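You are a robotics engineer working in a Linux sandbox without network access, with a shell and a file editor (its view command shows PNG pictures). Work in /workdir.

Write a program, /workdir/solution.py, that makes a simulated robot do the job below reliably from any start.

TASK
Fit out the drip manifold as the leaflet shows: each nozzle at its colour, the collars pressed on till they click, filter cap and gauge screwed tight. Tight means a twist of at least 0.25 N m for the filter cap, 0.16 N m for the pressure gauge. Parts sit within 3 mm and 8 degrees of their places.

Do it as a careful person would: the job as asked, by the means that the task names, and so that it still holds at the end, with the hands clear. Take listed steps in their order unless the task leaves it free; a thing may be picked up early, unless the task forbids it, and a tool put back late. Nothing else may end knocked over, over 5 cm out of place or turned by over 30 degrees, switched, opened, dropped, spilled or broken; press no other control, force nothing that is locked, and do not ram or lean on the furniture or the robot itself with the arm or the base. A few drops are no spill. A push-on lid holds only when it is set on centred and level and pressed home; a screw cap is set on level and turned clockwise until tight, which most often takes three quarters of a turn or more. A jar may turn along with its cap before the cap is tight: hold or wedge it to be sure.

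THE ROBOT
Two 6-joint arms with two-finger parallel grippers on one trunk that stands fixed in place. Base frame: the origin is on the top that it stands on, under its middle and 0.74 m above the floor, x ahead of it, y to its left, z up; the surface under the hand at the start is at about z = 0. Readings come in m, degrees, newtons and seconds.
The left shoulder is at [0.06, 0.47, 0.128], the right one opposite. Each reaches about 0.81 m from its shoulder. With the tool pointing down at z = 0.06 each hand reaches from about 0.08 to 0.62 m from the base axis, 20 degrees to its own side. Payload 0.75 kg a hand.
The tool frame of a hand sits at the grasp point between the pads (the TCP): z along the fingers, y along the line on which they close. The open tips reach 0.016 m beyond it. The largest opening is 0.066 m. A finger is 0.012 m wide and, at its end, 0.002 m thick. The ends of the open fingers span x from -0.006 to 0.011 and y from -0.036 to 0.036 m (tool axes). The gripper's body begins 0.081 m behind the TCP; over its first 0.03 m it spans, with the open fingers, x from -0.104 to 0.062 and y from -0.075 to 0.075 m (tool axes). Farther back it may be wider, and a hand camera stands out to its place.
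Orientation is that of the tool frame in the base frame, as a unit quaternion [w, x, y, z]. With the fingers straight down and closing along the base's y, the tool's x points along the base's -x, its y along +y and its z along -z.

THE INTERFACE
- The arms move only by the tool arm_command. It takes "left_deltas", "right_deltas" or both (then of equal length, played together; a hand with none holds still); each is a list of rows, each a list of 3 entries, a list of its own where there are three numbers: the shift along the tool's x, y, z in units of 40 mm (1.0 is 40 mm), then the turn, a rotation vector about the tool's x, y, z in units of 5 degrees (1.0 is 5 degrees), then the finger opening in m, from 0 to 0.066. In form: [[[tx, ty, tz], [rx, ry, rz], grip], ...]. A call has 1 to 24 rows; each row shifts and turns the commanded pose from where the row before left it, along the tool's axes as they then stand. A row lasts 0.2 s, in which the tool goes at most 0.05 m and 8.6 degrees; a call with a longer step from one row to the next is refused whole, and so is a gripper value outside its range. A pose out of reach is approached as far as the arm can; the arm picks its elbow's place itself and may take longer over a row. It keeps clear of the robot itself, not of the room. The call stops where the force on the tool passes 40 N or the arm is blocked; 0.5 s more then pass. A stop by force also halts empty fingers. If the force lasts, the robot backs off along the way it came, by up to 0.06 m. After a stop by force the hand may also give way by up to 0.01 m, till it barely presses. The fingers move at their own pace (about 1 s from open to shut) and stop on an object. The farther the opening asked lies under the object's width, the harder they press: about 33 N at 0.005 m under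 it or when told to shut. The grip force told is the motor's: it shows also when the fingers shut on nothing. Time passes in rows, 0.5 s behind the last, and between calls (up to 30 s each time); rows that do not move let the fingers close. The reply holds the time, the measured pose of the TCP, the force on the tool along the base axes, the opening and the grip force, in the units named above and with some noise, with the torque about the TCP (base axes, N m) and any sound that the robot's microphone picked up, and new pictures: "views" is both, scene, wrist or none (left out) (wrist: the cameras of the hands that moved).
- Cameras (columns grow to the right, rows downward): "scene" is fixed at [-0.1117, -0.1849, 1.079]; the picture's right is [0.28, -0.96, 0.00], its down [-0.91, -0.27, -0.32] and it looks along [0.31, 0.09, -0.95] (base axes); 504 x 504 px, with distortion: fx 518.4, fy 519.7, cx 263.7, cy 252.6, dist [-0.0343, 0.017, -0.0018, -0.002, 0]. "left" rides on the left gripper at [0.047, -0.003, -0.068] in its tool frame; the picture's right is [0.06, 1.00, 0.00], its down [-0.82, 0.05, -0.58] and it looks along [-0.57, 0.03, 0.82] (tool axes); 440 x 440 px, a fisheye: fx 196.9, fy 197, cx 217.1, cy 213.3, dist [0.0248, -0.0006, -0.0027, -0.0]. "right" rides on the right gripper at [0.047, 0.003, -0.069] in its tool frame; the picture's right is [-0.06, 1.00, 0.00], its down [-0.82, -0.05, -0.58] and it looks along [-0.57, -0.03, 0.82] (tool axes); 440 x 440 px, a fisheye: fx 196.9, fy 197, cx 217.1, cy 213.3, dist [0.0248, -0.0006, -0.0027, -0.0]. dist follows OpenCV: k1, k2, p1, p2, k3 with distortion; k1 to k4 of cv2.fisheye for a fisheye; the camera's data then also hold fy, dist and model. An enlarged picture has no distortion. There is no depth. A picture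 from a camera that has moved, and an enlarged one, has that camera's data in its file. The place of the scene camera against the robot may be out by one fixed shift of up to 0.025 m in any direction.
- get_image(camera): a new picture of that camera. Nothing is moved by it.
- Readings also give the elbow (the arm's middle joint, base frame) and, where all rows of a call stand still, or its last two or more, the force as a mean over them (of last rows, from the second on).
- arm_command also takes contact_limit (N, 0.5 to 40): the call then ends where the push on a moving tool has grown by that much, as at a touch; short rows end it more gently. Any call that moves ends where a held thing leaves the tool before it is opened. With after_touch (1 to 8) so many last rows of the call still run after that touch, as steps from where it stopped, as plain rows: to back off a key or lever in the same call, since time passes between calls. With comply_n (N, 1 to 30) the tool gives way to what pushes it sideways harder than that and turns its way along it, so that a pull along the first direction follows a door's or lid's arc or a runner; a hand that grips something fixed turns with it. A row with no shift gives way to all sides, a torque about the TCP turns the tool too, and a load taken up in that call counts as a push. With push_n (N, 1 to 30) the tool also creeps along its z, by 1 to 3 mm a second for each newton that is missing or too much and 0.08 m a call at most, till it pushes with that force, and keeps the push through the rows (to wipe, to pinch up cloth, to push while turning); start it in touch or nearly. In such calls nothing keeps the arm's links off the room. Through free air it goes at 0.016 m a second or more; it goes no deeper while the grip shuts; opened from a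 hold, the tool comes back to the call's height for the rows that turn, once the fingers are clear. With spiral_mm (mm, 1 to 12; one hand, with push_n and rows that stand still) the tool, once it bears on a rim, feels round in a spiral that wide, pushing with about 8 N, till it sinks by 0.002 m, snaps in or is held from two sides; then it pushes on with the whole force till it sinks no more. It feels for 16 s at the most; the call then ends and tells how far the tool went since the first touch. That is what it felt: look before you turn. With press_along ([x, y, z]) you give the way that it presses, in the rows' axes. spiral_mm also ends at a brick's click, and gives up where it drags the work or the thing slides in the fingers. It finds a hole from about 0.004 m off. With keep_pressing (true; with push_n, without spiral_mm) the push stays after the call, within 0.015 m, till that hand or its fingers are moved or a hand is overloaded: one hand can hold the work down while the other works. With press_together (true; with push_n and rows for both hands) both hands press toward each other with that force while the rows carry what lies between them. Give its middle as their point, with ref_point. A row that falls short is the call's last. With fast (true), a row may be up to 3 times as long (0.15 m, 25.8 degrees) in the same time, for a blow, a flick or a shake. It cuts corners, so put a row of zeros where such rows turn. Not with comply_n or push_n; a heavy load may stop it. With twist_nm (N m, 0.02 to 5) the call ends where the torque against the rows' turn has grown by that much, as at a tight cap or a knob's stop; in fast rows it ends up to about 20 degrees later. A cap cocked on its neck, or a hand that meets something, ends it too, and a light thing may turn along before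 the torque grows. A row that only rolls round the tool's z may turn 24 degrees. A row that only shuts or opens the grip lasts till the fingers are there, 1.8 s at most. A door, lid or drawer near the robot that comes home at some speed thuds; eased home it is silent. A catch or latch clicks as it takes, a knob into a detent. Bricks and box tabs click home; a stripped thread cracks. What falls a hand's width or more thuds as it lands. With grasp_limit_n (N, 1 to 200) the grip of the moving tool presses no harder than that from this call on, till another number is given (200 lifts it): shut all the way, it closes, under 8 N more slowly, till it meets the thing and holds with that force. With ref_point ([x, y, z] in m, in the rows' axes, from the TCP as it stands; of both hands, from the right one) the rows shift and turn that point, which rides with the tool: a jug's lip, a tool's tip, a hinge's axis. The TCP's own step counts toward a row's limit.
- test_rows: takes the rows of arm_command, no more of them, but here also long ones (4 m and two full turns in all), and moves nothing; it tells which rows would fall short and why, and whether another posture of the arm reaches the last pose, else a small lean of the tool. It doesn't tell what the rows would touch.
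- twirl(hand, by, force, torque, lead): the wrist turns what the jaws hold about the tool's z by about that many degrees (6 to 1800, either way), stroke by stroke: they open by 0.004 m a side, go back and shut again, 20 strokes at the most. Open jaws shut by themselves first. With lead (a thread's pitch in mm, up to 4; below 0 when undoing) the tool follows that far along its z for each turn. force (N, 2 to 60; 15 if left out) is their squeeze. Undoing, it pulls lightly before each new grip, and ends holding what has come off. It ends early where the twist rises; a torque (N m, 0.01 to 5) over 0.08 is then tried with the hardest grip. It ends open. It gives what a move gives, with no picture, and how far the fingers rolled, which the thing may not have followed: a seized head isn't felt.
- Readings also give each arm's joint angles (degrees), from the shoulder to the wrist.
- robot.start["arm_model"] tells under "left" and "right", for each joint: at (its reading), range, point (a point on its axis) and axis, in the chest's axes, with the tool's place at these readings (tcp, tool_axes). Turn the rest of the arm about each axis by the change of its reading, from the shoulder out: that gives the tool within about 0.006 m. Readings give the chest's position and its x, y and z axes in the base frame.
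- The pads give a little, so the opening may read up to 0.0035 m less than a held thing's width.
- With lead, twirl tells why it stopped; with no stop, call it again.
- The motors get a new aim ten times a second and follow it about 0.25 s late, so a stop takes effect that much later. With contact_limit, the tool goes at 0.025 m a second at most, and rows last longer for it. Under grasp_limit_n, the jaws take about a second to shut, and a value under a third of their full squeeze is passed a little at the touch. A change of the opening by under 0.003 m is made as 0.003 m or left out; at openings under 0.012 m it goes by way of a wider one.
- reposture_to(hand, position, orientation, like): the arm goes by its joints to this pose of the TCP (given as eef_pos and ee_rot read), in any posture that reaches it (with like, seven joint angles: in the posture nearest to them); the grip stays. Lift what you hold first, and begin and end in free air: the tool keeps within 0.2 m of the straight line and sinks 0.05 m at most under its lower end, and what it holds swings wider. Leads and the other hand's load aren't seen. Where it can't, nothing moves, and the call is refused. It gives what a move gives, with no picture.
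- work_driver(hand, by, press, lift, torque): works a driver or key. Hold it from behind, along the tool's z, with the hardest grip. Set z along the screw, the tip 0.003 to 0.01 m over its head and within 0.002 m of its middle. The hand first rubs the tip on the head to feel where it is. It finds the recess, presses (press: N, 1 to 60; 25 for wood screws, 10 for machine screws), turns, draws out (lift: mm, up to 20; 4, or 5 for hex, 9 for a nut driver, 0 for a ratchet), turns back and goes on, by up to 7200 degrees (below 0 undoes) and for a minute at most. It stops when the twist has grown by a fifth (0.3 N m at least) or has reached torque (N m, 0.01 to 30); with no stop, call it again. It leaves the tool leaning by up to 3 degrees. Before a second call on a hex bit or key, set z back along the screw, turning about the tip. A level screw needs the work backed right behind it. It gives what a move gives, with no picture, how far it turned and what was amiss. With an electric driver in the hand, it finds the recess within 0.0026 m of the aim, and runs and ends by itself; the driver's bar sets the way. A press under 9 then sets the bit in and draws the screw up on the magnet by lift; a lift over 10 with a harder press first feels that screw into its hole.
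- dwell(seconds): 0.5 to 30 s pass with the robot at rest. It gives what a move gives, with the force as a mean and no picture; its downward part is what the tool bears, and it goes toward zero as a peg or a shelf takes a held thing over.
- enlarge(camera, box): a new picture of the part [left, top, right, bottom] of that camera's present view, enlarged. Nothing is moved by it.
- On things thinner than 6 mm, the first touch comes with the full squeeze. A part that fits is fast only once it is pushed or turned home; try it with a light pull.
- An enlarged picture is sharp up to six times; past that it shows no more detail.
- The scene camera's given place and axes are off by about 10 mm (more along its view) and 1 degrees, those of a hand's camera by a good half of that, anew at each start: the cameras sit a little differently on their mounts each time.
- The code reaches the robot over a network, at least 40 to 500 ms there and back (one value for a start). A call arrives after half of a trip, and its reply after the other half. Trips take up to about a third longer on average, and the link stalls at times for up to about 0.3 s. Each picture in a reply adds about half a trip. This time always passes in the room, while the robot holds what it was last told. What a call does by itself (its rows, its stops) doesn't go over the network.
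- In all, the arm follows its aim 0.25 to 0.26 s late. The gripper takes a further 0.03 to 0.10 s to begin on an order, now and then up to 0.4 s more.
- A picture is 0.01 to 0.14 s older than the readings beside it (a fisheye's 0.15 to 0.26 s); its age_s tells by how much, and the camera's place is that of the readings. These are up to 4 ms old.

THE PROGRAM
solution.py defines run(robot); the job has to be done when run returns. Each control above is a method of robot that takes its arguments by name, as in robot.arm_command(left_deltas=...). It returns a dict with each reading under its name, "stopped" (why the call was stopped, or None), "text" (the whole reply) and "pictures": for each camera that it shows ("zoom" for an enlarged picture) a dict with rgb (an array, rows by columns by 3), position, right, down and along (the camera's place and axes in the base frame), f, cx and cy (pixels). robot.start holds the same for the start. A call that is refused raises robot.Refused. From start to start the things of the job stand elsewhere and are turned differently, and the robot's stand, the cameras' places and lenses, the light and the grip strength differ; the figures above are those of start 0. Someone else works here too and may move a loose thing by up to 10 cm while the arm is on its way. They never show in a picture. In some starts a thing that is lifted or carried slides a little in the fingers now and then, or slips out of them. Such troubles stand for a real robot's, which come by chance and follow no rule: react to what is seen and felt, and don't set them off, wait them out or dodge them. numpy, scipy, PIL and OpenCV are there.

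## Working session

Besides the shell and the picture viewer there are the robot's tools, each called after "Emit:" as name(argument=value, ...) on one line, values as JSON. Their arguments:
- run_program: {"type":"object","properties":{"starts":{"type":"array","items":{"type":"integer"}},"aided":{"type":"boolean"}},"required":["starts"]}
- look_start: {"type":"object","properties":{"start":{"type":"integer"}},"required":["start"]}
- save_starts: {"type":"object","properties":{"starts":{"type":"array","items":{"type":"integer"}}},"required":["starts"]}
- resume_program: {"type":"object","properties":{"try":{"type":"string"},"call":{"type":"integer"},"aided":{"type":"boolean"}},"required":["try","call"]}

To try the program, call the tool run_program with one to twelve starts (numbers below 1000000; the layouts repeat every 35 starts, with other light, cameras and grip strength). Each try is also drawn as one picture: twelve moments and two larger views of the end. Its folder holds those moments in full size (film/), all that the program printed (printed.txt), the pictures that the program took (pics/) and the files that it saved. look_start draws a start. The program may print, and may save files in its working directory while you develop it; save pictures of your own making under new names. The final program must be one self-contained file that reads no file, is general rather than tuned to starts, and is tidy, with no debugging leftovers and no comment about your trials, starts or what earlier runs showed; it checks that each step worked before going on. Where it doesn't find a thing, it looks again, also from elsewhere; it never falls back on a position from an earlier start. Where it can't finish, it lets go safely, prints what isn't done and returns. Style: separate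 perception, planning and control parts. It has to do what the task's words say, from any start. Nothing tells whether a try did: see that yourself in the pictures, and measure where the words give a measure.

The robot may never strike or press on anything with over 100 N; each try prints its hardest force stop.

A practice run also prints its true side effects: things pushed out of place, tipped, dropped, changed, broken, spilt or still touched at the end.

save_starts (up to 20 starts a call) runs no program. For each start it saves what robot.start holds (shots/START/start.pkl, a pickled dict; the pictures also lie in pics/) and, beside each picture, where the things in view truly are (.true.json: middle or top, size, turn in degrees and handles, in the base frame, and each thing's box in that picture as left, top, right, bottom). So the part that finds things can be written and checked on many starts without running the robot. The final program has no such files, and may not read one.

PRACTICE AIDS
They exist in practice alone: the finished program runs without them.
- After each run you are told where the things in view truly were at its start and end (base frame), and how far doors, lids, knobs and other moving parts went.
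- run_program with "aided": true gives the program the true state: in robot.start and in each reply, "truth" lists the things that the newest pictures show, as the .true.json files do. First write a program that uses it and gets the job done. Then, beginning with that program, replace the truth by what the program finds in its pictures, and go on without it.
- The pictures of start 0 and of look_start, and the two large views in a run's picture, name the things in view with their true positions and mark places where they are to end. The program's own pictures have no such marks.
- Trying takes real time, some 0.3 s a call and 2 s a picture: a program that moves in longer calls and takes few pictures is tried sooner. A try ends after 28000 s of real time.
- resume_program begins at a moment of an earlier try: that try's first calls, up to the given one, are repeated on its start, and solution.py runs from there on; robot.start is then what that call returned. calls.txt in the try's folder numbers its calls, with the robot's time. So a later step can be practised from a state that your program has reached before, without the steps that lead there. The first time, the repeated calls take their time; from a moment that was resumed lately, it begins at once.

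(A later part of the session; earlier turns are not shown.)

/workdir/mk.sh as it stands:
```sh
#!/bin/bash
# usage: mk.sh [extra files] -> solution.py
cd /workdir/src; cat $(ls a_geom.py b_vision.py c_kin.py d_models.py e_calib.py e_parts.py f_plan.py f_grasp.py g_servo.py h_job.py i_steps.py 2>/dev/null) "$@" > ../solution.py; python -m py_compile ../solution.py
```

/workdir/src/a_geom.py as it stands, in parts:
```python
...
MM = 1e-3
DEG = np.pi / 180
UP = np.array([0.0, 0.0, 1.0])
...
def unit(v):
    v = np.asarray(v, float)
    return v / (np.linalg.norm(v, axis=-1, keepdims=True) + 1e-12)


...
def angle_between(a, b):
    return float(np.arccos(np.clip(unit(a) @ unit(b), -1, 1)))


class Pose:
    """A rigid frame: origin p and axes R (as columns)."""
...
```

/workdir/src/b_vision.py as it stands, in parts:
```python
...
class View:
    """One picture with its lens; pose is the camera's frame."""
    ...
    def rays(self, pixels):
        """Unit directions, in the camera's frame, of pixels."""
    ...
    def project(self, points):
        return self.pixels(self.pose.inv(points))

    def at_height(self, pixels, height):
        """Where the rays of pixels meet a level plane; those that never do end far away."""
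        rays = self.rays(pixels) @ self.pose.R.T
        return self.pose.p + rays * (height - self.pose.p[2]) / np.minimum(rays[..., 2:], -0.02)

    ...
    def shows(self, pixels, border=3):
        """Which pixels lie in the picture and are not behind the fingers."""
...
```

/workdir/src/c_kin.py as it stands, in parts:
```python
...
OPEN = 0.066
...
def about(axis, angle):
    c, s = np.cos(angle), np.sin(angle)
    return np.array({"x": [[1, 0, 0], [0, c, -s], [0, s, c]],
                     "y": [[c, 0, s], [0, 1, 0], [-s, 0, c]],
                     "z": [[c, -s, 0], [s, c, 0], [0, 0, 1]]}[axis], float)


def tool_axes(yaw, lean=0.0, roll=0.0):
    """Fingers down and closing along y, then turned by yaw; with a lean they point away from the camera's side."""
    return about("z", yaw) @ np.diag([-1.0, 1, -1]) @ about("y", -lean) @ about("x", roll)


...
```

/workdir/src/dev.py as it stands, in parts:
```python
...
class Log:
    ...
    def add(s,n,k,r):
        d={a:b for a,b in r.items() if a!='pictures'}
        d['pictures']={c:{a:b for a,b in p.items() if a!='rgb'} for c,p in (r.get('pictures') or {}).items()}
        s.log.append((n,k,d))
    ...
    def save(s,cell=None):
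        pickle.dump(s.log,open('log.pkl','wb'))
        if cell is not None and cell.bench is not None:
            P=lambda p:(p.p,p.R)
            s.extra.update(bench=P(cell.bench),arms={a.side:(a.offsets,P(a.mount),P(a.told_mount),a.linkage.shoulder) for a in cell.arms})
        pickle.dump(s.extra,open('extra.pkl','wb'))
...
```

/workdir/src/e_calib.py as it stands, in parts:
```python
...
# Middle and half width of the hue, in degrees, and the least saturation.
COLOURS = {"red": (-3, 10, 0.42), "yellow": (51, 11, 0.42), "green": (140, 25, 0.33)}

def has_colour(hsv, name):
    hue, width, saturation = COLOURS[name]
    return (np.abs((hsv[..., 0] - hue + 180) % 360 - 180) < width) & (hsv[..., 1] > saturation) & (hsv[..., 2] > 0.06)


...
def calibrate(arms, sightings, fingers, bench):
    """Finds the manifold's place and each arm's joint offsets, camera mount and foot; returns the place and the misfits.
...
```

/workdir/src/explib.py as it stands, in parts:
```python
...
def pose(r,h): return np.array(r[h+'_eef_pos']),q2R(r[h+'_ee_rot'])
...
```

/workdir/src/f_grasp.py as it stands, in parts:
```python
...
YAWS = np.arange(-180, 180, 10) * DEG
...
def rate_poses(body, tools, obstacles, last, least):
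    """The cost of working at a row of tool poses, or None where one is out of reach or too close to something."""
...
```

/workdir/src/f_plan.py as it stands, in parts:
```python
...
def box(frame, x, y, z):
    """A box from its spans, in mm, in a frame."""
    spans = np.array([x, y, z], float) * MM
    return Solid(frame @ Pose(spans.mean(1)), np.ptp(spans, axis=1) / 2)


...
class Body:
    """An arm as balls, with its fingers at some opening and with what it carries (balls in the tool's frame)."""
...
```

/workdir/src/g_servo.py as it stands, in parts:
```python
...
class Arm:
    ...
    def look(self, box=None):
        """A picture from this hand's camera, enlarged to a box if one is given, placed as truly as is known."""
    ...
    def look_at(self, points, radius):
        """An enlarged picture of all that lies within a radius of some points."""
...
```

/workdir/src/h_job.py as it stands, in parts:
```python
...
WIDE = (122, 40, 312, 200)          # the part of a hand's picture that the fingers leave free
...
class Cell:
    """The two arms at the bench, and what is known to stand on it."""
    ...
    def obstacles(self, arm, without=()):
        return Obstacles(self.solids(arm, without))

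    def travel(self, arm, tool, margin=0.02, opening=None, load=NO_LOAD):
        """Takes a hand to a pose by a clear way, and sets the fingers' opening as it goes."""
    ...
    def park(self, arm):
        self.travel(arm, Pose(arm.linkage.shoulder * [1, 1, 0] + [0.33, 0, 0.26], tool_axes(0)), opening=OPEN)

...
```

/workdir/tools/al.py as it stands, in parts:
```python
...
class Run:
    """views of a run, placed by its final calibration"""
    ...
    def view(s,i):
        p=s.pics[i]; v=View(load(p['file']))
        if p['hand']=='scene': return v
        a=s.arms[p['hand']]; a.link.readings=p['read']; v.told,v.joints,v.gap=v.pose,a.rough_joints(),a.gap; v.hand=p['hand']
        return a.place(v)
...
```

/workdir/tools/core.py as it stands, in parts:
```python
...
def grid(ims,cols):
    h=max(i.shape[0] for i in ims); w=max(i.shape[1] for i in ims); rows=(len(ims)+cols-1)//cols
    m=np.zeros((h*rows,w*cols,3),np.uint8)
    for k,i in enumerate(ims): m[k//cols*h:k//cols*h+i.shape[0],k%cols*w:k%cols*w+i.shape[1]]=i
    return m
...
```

View /workdir/v/a.png

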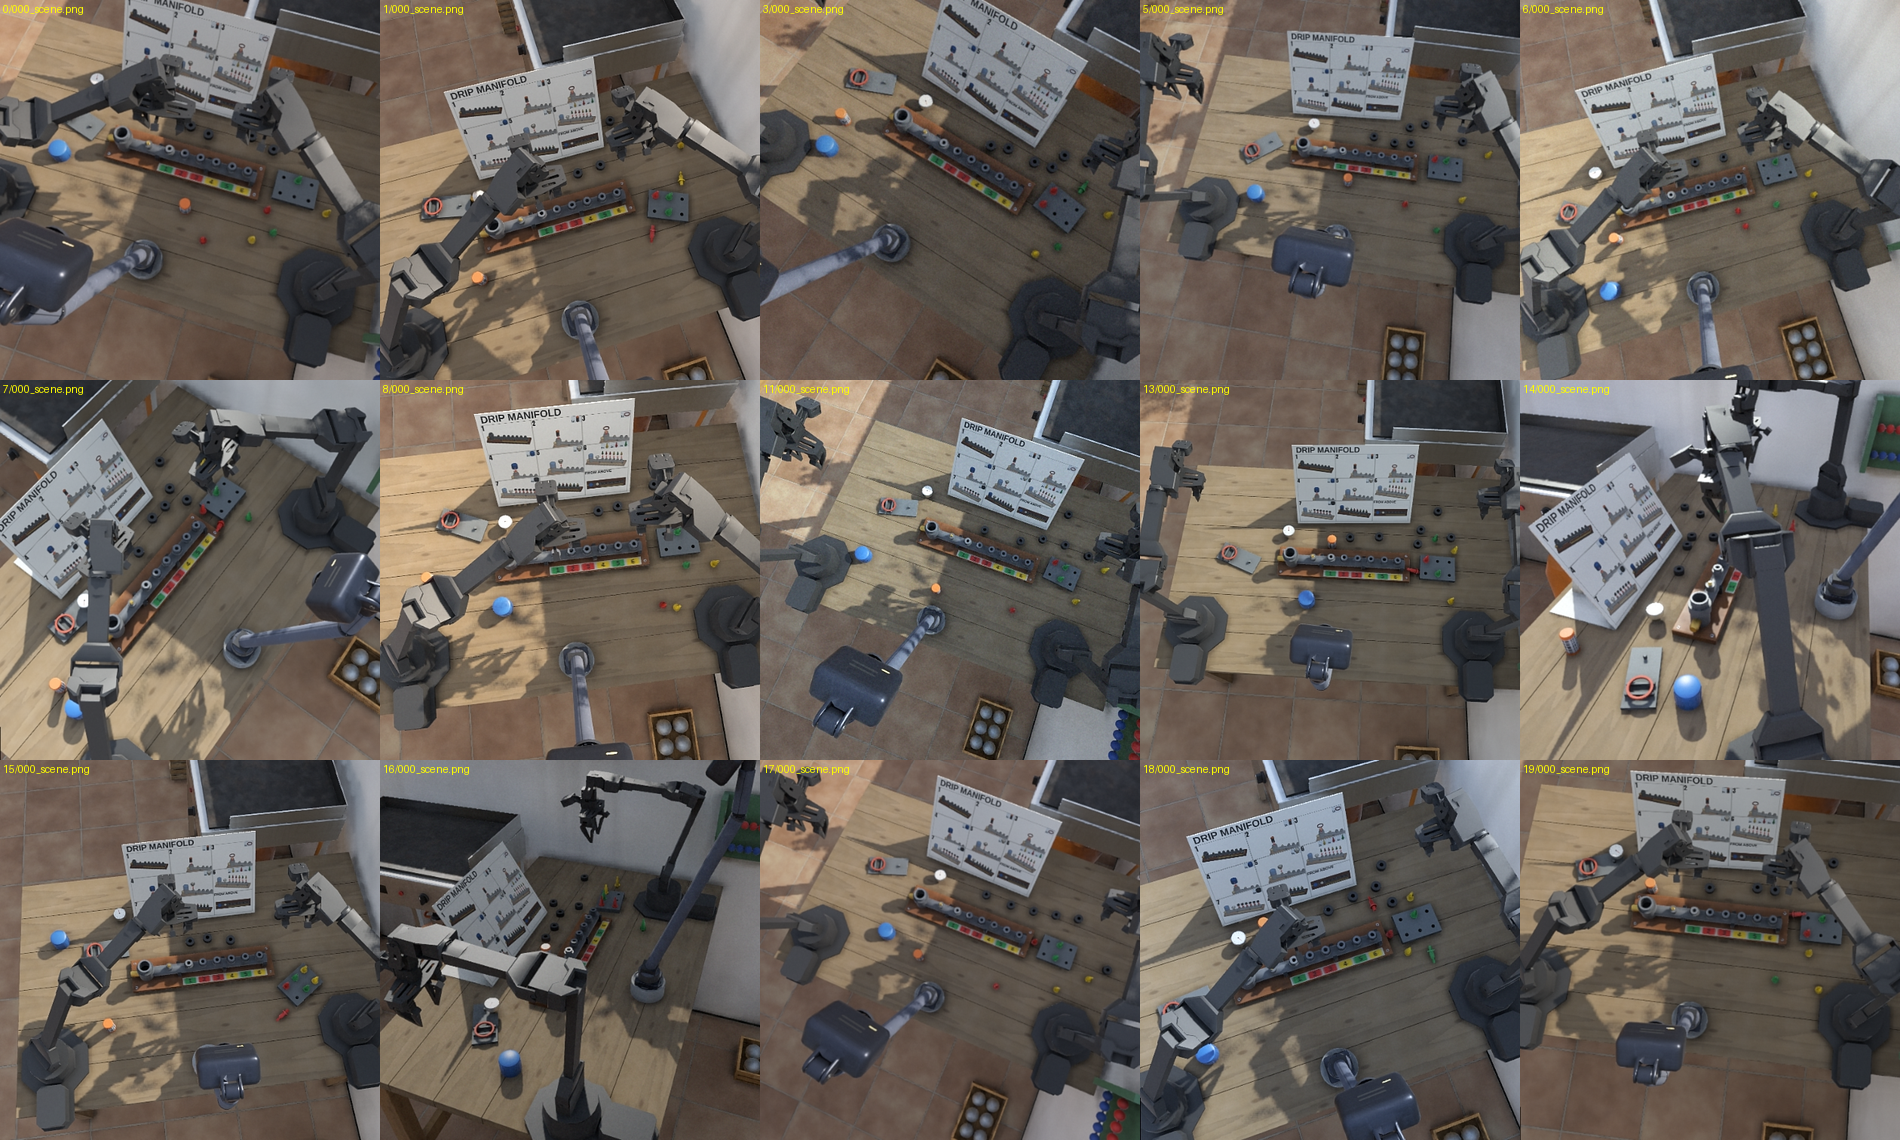

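```bash
cd /workdir && cat >> src/f_grasp.py <<'E'


def plan_look(linkage, mount, sight, point, distance, obstacles, last, shun=None):
    """The best tool pose, as (cost, pose), with a point at some distance on a line of sight of the hand's camera.

    The view is as steep as can be; with shun, a direction of view, it is slanted and comes from another side.
    """
    body, found = Body(linkage, OPEN), []
    for lean in np.array([-15, 0, 15, 30]) * DEG:
        for yaw in YAWS[::2]:
            axes = tool_axes(yaw, lean)
            way = axes @ mount.R @ sight
            tool = Pose(point - distance * way - axes @ mount.p, axes)
            cost = rate_poses(body, [tool], obstacles, last, 0.025)
            if cost is not None:
                slant = angle_between(way, -UP) if shun is None else max(0, 45 * DEG - angle_between(way, shun))
                found.append((cost + 3 * slant, tool))
    return min(found, key=lambda item: item[0], default=None)
E
cat > src/x_run.py <<'E'
def run(robot):
    rb=Log(robot); c=Cell(rb)
    try:
        c.fixtures=[box(Pose([0.45,0,0],about('y',28*DEG)),(0,20),(-230,260),(0,320))]
        c.calibrate(); print('bench',c.bench.p*1e3,round(c.bench.R[1,0]*57.3,2),c.report[0].max().round(1),len(c.report[0]),np.round(c.report[1],2))
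        rb.extra['survey']=len(rb.log); T={}; rb.extra['close']=[]; done=set()
        for a,pts in ((c.left,[(-150,460),(150,460),(150,200),(-150,200)]),(c.right,[(-150,-80),(150,-80),(150,-340),(-130,-320)])):
            for x,y in pts:
                P=c.bench(np.array([x,y,0])*MM)
                r=plan_look(a.linkage,a.mount,a.lens.rays([217,125]),P,.31,c.obstacles(a),a.joints)
                if r is None: print('no look',x,y); continue
                c.travel(a,r[1],.03); a.look(); tr=rb.log[-1][2]['truth']; a.look(WIDE)
                for t in tr:
                    X=np.array(t['centre']); key=(t['name'],tuple(X))
                    if np.abs(X-P)[:2].max()<.17 and key not in done and not t['name'].startswith(('drip','parts')) and 'block' not in t['name']:
                        done.add(key); a.look_at(X+(c.bench.p-[.312,-.091,0])*(abs(c.bench.p[0]-.312)<.02),.05); rb.extra['close'].append((len(rb.log)-1,t))
                if (x,y)==(-150,200):
                    c.travel(a,Pose(c.bench([-.08,.13,.26]),tool_axes(0,30*DEG)),.03); rb.extra['leaflet']=len(rb.log); a.look()
            c.park(a)
        print(len(done))
    except Exception: print(traceback.format_exc()[-500:])
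    finally: rb.save(c)
E
./mk.sh dev.py x_run.py
```

```text
(no output)
```

Emit:
run_program(starts=[1,7,14,16], aided=true)

```text
start 1: the program ran to its end; ended at 178 s after 107 calls; force stops 0; side effects: none; picture: runs/021_start1/film.png
truly, at the start (base frame, m): green nozzle middle [0.219, -0.348, 0.029], turned -114.0 degrees; red nozzle middle [0.173, -0.279, 0.008], turned 84.0 degrees; red nozzle middle [0.282, -0.329, 0.029], turned -114.0 degrees; yellow nozzle middle [0.425, -0.475, 0.026], turned -100.0 degrees; green nozzle middle [0.265, -0.368, 0.029], turned -114.0 degrees; yellow nozzle middle [0.317, -0.433, 0.008], turned 66.0 degrees; filter screen middle [0.185, 0.241, 0.031], turned -67.0 degrees; sealing ring middle [0.445, 0.341, 0.019], turned -102.0 degrees; lock collar middle [0.41, 0.0, 0.008], turned -53.0 degrees; lock collar middle [0.429, -0.119, 0.008], turned 41.0 degrees; lock collar middle [0.435, -0.197, 0.008], turned -10.0 degrees; lock collar middle [0.585, -0.28, 0.008], turned 158.0 degrees; lock collar middle [0.464, -0.282, 0.008], turned -121.0 degrees; lock collar middle [0.516, -0.38, 0.008], turned -94.0 degrees; filter cap middle [0.291, 0.383, 0.024], turned -53.0 degrees; pressure gauge middle [0.435, 0.206, 0.018], turned -175.0 degrees
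truly, at the end (base frame, m): green nozzle middle [0.219, -0.348, 0.029], turned -114.0 degrees; red nozzle middle [0.173, -0.279, 0.008], turned 84.0 degrees; red nozzle middle [0.282, -0.329, 0.029], turned -114.0 degrees; yellow nozzle middle [0.425, -0.475, 0.026], turned -100.0 degrees; green nozzle middle [0.265, -0.368, 0.029], turned -114.0 degrees; yellow nozzle middle [0.317, -0.433, 0.008], turned 66.0 degrees; filter screen middle [0.185, 0.241, 0.031], turned -67.0 degrees; sealing ring middle [0.445, 0.341, 0.019], turned -102.0 degrees; lock collar middle [0.41, 0.0, 0.008], turned -53.0 degrees; lock collar middle [0.429, -0.119, 0.008], turned 41.0 degrees; lock collar middle [0.435, -0.197, 0.008], turned -10.0 degrees; lock collar middle [0.585, -0.28, 0.008], turned 158.0 degrees; lock collar middle [0.464, -0.282, 0.008], turned -121.0 degrees; lock collar middle [0.516, -0.38, 0.008], turned -94.0 degrees; filter cap middle [0.291, 0.383, 0.024], turned -53.0 degrees; pressure gauge middle [0.435, 0.206, 0.018], turned -175.0 degrees
bench [302.57 -90.6    0.  ] -0.13 1.4 18 [0.83 0.86]
16

start 7: the program ran to its end; ended at 228 s after 107 calls; force stops 0; side effects: none; picture: runs/021_start7/film.png
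truly, at the start (base frame, m): green nozzle middle [0.215, -0.344, 0.026], turned -46.0 degrees; red nozzle middle [0.27, -0.268, 0.015], turned 39.0 degrees; red nozzle middle [0.341, -0.28, 0.026], turned 94.0 degrees; yellow nozzle middle [0.399, -0.364, 0.026], turned -30.0 degrees; green nozzle middle [0.345, -0.355, 0.029], turned -90.0 degrees; yellow nozzle middle [0.438, -0.417, 0.026], turned 17.0 degrees; filter screen middle [0.329, 0.376, 0.031], turned -64.0 degrees; sealing ring middle [0.435, 0.238, 0.019], turned -95.0 degrees; lock collar middle [0.413, -0.058, 0.008], turned -132.0 degrees; lock collar middle [0.452, -0.17, 0.008], turned 75.0 degrees; lock collar middle [0.446, -0.227, 0.008], turned 102.0 degrees; lock collar middle [0.405, -0.283, 0.008], turned -97.0 degrees; lock collar middle [0.473, -0.284, 0.008], turned -114.0 degrees; lock collar middle [0.56, -0.343, 0.008], turned -39.0 degrees; filter cap middle [0.253, 0.389, 0.024], turned 91.0 degrees; pressure gauge middle [0.427, 0.157, 0.025], turned -95.0 degrees
truly, at the end (base frame, m): green nozzle middle [0.215, -0.344, 0.026], turned -46.0 degrees; red nozzle middle [0.27, -0.268, 0.015], turned 39.0 degrees; red nozzle middle [0.341, -0.28, 0.026], turned 94.0 degrees; yellow nozzle middle [0.399, -0.364, 0.026], turned -30.0 degrees; green nozzle middle [0.345, -0.355, 0.029], turned -90.0 degrees; yellow nozzle middle [0.438, -0.417, 0.026], turned 17.0 degrees; filter screen middle [0.329, 0.376, 0.031], turned -64.0 degrees; sealing ring middle [0.435, 0.238, 0.019], turned -95.0 degrees; lock collar middle [0.413, -0.058, 0.008], turned -132.0 degrees; lock collar middle [0.452, -0.17, 0.008], turned 75.0 degrees; lock collar middle [0.446, -0.227, 0.008],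 turned 102.0 degrees; lock collar middle [0.405, -0.283, 0.008], turned -97.0 degrees; lock collar middle [0.473, -0.284, 0.008], turned -114.0 degrees; lock collar middle [0.56, -0.343, 0.008], turned -39.0 degrees; filter cap middle [0.253, 0.389, 0.024], turned 91.0 degrees; pressure gauge middle [0.427, 0.157, 0.025], turned -95.0 degrees
bench [304.45 -83.55   0.  ] 0.65 1.6 18 [0.83 0.9 ]
16

start 14: the program ran to its end; ended at 170 s after 107 calls; force stops 0; side effects: none; picture: runs/021_start14/film.png
truly, at the start (base frame, m): green nozzle middle [0.295, -0.355, 0.029], turned -90.0 degrees; red nozzle middle [0.155, -0.307, 0.026], turned 51.0 degrees; red nozzle middle [0.324, -0.281, 0.015], turned 155.0 degrees; yellow nozzle middle [0.227, -0.392, 0.026], turned -135.0 degrees; yellow nozzle middle [0.365, -0.467, 0.026], turned -141.0 degrees; filter screen middle [0.562, 0.326, 0.031], turned -30.0 degrees; sealing ring middle [0.365, 0.377, 0.019], turned -71.0 degrees; lock collar middle [0.435, -0.004, 0.008], turned -122.0 degrees; lock collar middle [0.456, -0.125, 0.008], turned -65.0 degrees; lock collar middle [0.393, -0.196, 0.008], turned -132.0 degrees; lock collar middle [0.46, -0.177, 0.008], turned 4.0 degrees; lock collar middle [0.481, -0.319, 0.008], turned -92.0 degrees; lock collar middle [0.552, -0.348, 0.008], turned 86.0 degrees; filter cap middle [0.267, 0.361, 0.024], turned 152.0 degrees; pressure gauge middle [0.423, 0.178, 0.017], turned 81.0 degrees; nozzle block middle [0.32, -0.355, 0.008], turned -90.0 degrees
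truly, at the end (base frame, m): green nozzle middle [0.295, -0.355, 0.029], turned -90.0 degrees; red nozzle middle [0.155, -0.307, 0.026], turned 51.0 degrees; red nozzle middle [0.324, -0.281, 0.015], turned 155.0 degrees; yellow nozzle middle [0.227, -0.392, 0.026], turned -135.0 degrees; green nozzle middle [0.422, -0.354, 0.008], turned -108.0 degrees; yellow nozzle middle [0.365, -0.467, 0.026], turned -141.0 degrees; filter screen middle [0.562, 0.326, 0.031], turned -30.0 degrees; sealing ring middle [0.365, 0.377, 0.019], turned -71.0 degrees; lock collar middle [0.435, -0.004, 0.008], turned -122.0 degrees; lock collar middle [0.456, -0.125, 0.008], turned -65.0 degrees; lock collar middle [0.393, -0.196, 0.008], turned -132.0 degrees; lock collar middle [0.46, -0.177, 0.008], turned 4.0 degrees; lock collar middle [0.481, -0.319, 0.008], turned -92.0 degrees; lock collar middle [0.552, -0.348, 0.008], turned 86.0 degrees; filter cap middle [0.267, 0.361, 0.024], turned 152.0 degrees; pressure gauge middle [0.423, 0.178, 0.017], turned 81.0 degrees
bench [306.7 -88.8   0. ] 0.51 1.9 18 [0.83 0.89]
17

start 16: the program ran to its end; ended at 172 s after 105 calls; force stops 0; side effects: none; picture: runs/021_start16/film.png
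truly, at the start (base frame, m): green nozzle middle [0.088, -0.287, 0.026], turned 50.0 degrees; red nozzle middle [0.219, -0.381, 0.029], turned -83.0 degrees; red nozzle middle [0.268, -0.375, 0.029], turned -83.0 degrees; yellow nozzle middle [0.255, -0.53, 0.026], turned -172.0 degrees; green nozzle middle [0.274, -0.416, 0.029], turned -83.0 degrees; yellow nozzle middle [0.279, -0.458, 0.029], turned -83.0 degrees; filter screen middle [0.341, -0.029, 0.031], turned -48.0 degrees; sealing ring middle [0.378, 0.309, 0.019], turned -62.0 degrees; lock collar middle [0.388, -0.131, 0.008], turned -152.0 degrees; lock collar middle [0.385, -0.2, 0.008], turned 14.0 degrees; lock collar middle [0.398, -0.284, 0.008], turned -89.0 degrees; lock collar middle [0.448, -0.339, 0.008], turned 0.0 degrees; lock collar middle [0.35, -0.35, 0.008], turned -173.0 degrees; lock collar middle [0.4, -0.551, 0.008], turned 97.0 degrees; filter cap middle [0.258, 0.391, 0.024], turned 115.0 degrees; pressure gauge middle [0.394, 0.232, 0.025], turned -130.0 degrees
truly, at the end (base frame, m): green nozzle middle [0.088, -0.287, 0.026], turned 50.0 degrees; red nozzle middle [0.219, -0.381, 0.029], turned -83.0 degrees; red nozzle middle [0.268, -0.375, 0.029], turned -83.0 degrees; yellow nozzle middle [0.255, -0.53, 0.026], turned -172.0 degrees; green nozzle middle [0.274, -0.416, 0.029], turned -83.0 degrees; yellow nozzle middle [0.279, -0.458, 0.029], turned -83.0 degrees; filter screen middle [0.341, -0.029, 0.031], turned -48.0 degrees; sealing ring middle [0.378, 0.309, 0.019], turned -62.0 degrees; lock collar middle [0.388, -0.131, 0.008], turned -152.0 degrees; lock collar middle [0.385, -0.2, 0.008], turned 14.0 degrees; lock collar middle [0.398, -0.284, 0.008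], turned -89.0 degrees; lock collar middle [0.448, -0.339, 0.008], turned 0.0 degrees; lock collar middle [0.35, -0.35, 0.008], turned -173.0 degrees; lock collar middle [0.4, -0.551, 0.008], turned 97.0 degrees; filter cap middle [0.258, 0.391, 0.024], turned 115.0 degrees; pressure gauge middle [0.394, 0.232, 0.025], turned -130.0 degrees
bench [ 260.4  -142.05    0.  ] -0.31 1.4 18 [0.6  0.88]
16
```

```bash
cd /workdir/tools; cat > q4.py <<'E'
exec(open('al.py').read())
R=Run('021_start7'); close={c for c,t in R.extra['close']}
Z=[i for i,p in enumerate(R.pics) if p['call']>=R.extra['survey'] and p['zoom'] and p['call'] not in close]
ims=[R.view(i).rgb for i in Z]
for s in (1,7,14,16):
    Q=Run(f'021_start{s}'); ims.append(Q.view([i for i,p in enumerate(Q.pics) if p['call']==Q.extra['leaflet']][0]).rgb)
save('../v/a.png',grid([cv2.resize(i,(400,400)) for i in ims],4))
E
python q4.py
```

```text
(no output)
```

View /workdir/v/a.png

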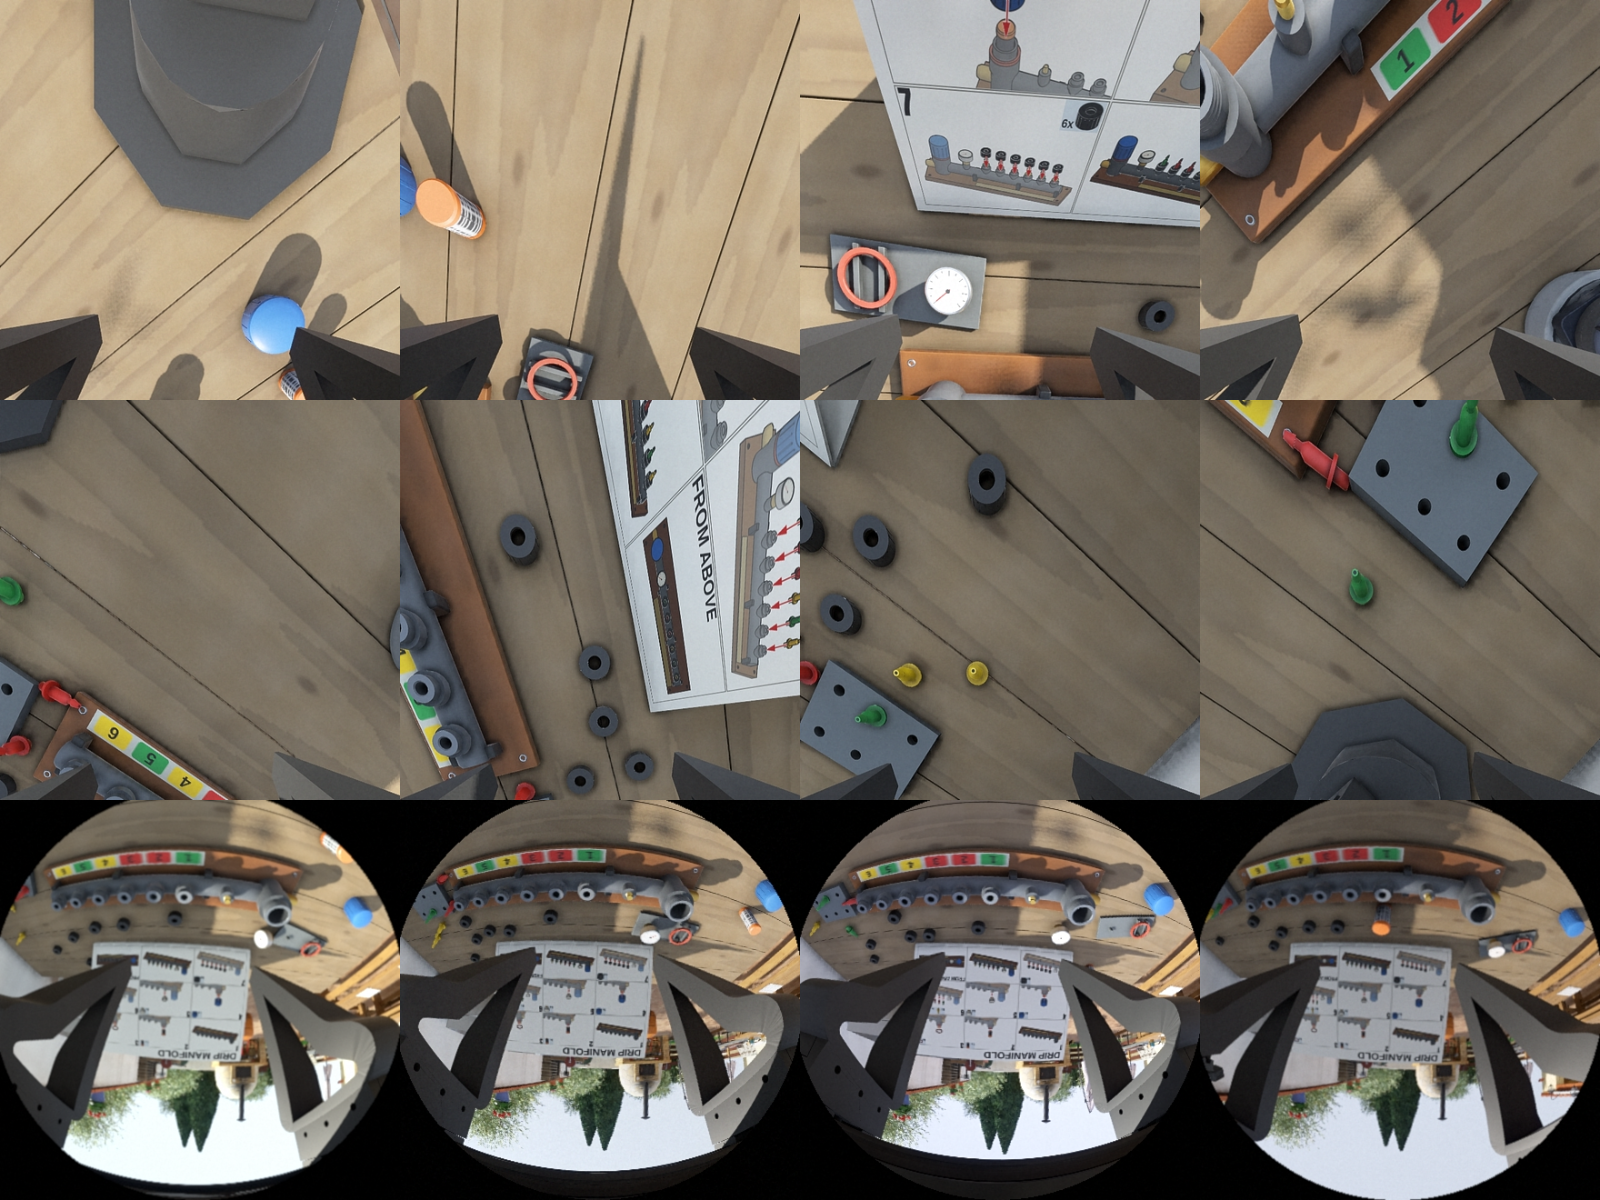

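```bash
cd /workdir && cat > src/e_parts.py <<'E'


# ----------------------------------------------------------------------------
# Perception: the loose parts, the leaflet and the nozzle block
# ----------------------------------------------------------------------------

def from_above(view, reach=300):
    """The same picture as a camera looking straight down would take it, with a pixel for each mm on the table."""
    focal, grid = view.pose.p[2] / MM, np.arange(-reach, reach + 1.0)
    axes = np.array([[0.0, -1, 0], [-1, 0, 0], [0, 0, -1]])
    pixels = view.pixels(np.dstack([*np.meshgrid(grid, grid), np.full((len(grid),) * 2, focal)]) @ axes @ view.pose.R)
    rgb = cv2.remap(view.rgb, pixels.astype(np.float32), None, cv2.INTER_CUBIC)
    above = View(dict(rgb=rgb, position=view.pose.p, right=axes[0], down=axes[1], along=axes[2], f=focal, cx=reach, cy=reach))
    above.hidden = ~view.shows(pixels)
    return above


def tint(view, name):
    """How much each pixel looks like a colour; grey and white are told from the table by their lack of warmth."""
    if name in COLOURS:
        return has_colour(view.hsv, name).astype(np.float32)
    hue, saturation, value = np.moveaxis(view.hsv, -1, 0)
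    warmth = np.log((view.smooth[..., 0] + 6) / (view.smooth[..., 2] + 6))
    wood = (np.abs(hue - 33) < 15) & (np.abs(saturation - 0.28) < 0.18) & ~view.hidden
    usual = np.median(warmth[wood]) if wood.sum() > 500 else 0.28
    grey = np.clip((usual - 0.08 - warmth) / 0.12, 0, 1) * (np.abs(hue - 140) * (saturation > 0.3) % 360 > -1) * (saturation < 0.45)
    return (grey * (value ** 2 if name == "white" else 1)).astype(np.float32)
E
sed -i 's/"green": (140, 25, 0.33)}/"green": (140, 25, 0.33), "blue": (212, 18, 0.45),\n           "orange": (22, 12, 0.5)}/' src/e_calib.py
cd tools; cat > q5.py <<'E'
exec(open('al.py').read())
R=Run('021_start7'); close={c for c,t in R.extra['close']}
Z=[i for i,p in enumerate(R.pics) if p['call']>=R.extra['survey'] and p['zoom'] and p['call'] not in close]
A=R.view(Z[2]).at_height(np.array([117,211])*1.1,0); B=R.view(Z[5]).at_height(np.array([250,312])*1.1,0); print(A,B,np.linalg.norm(A-B))
v=R.view([i for i,p in enumerate(R.pics) if p['call']==R.extra['leaflet']][0]); y=unit(A-B); x=np.cross(y,UP)
def plane(v,O,u,w,us,ws,s=1):
    U,W=np.meshgrid(np.arange(*us,1/s),np.arange(*ws,1/s)); px=v.project(O+U[...,None]*u*MM+W[...,None]*w*MM).astype(np.float32)
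    im=cv2.remap(v.rgb,px,None,cv2.INTER_CUBIC); im[::int(20*s),::4]=im[::4,::int(20*s)]=(255,255,0); return np.clip(im*1.2,0,255).astype(np.uint8)
ims=[plane(v,(A+B)/2,-y,-(np.cos(l*DEG)*UP+np.sin(l*DEG)*x),(-200,200),(-300,20),1.3) for l in (25,32)]
Q=Run('021_start14'); i=[i for i,p in enumerate(Q.pics) if p['call']>=Q.extra['survey'] and p['zoom'] and p['call'] not in {c for c,t in Q.extra['close']}][-1]
ims.append(plane(R.view(Z[7]),np.array([.313,-.35,.016]),np.array([0,-1,0]),np.array([-1,0,0]),(-80,80),(-60,60),3.25))
save('../v/a.png',grid(ims,3))
E
python q5.py
```

```text
[0.488 0.199 0.   ] [ 0.493 -0.225  0.   ] 0.4242337790204933
```

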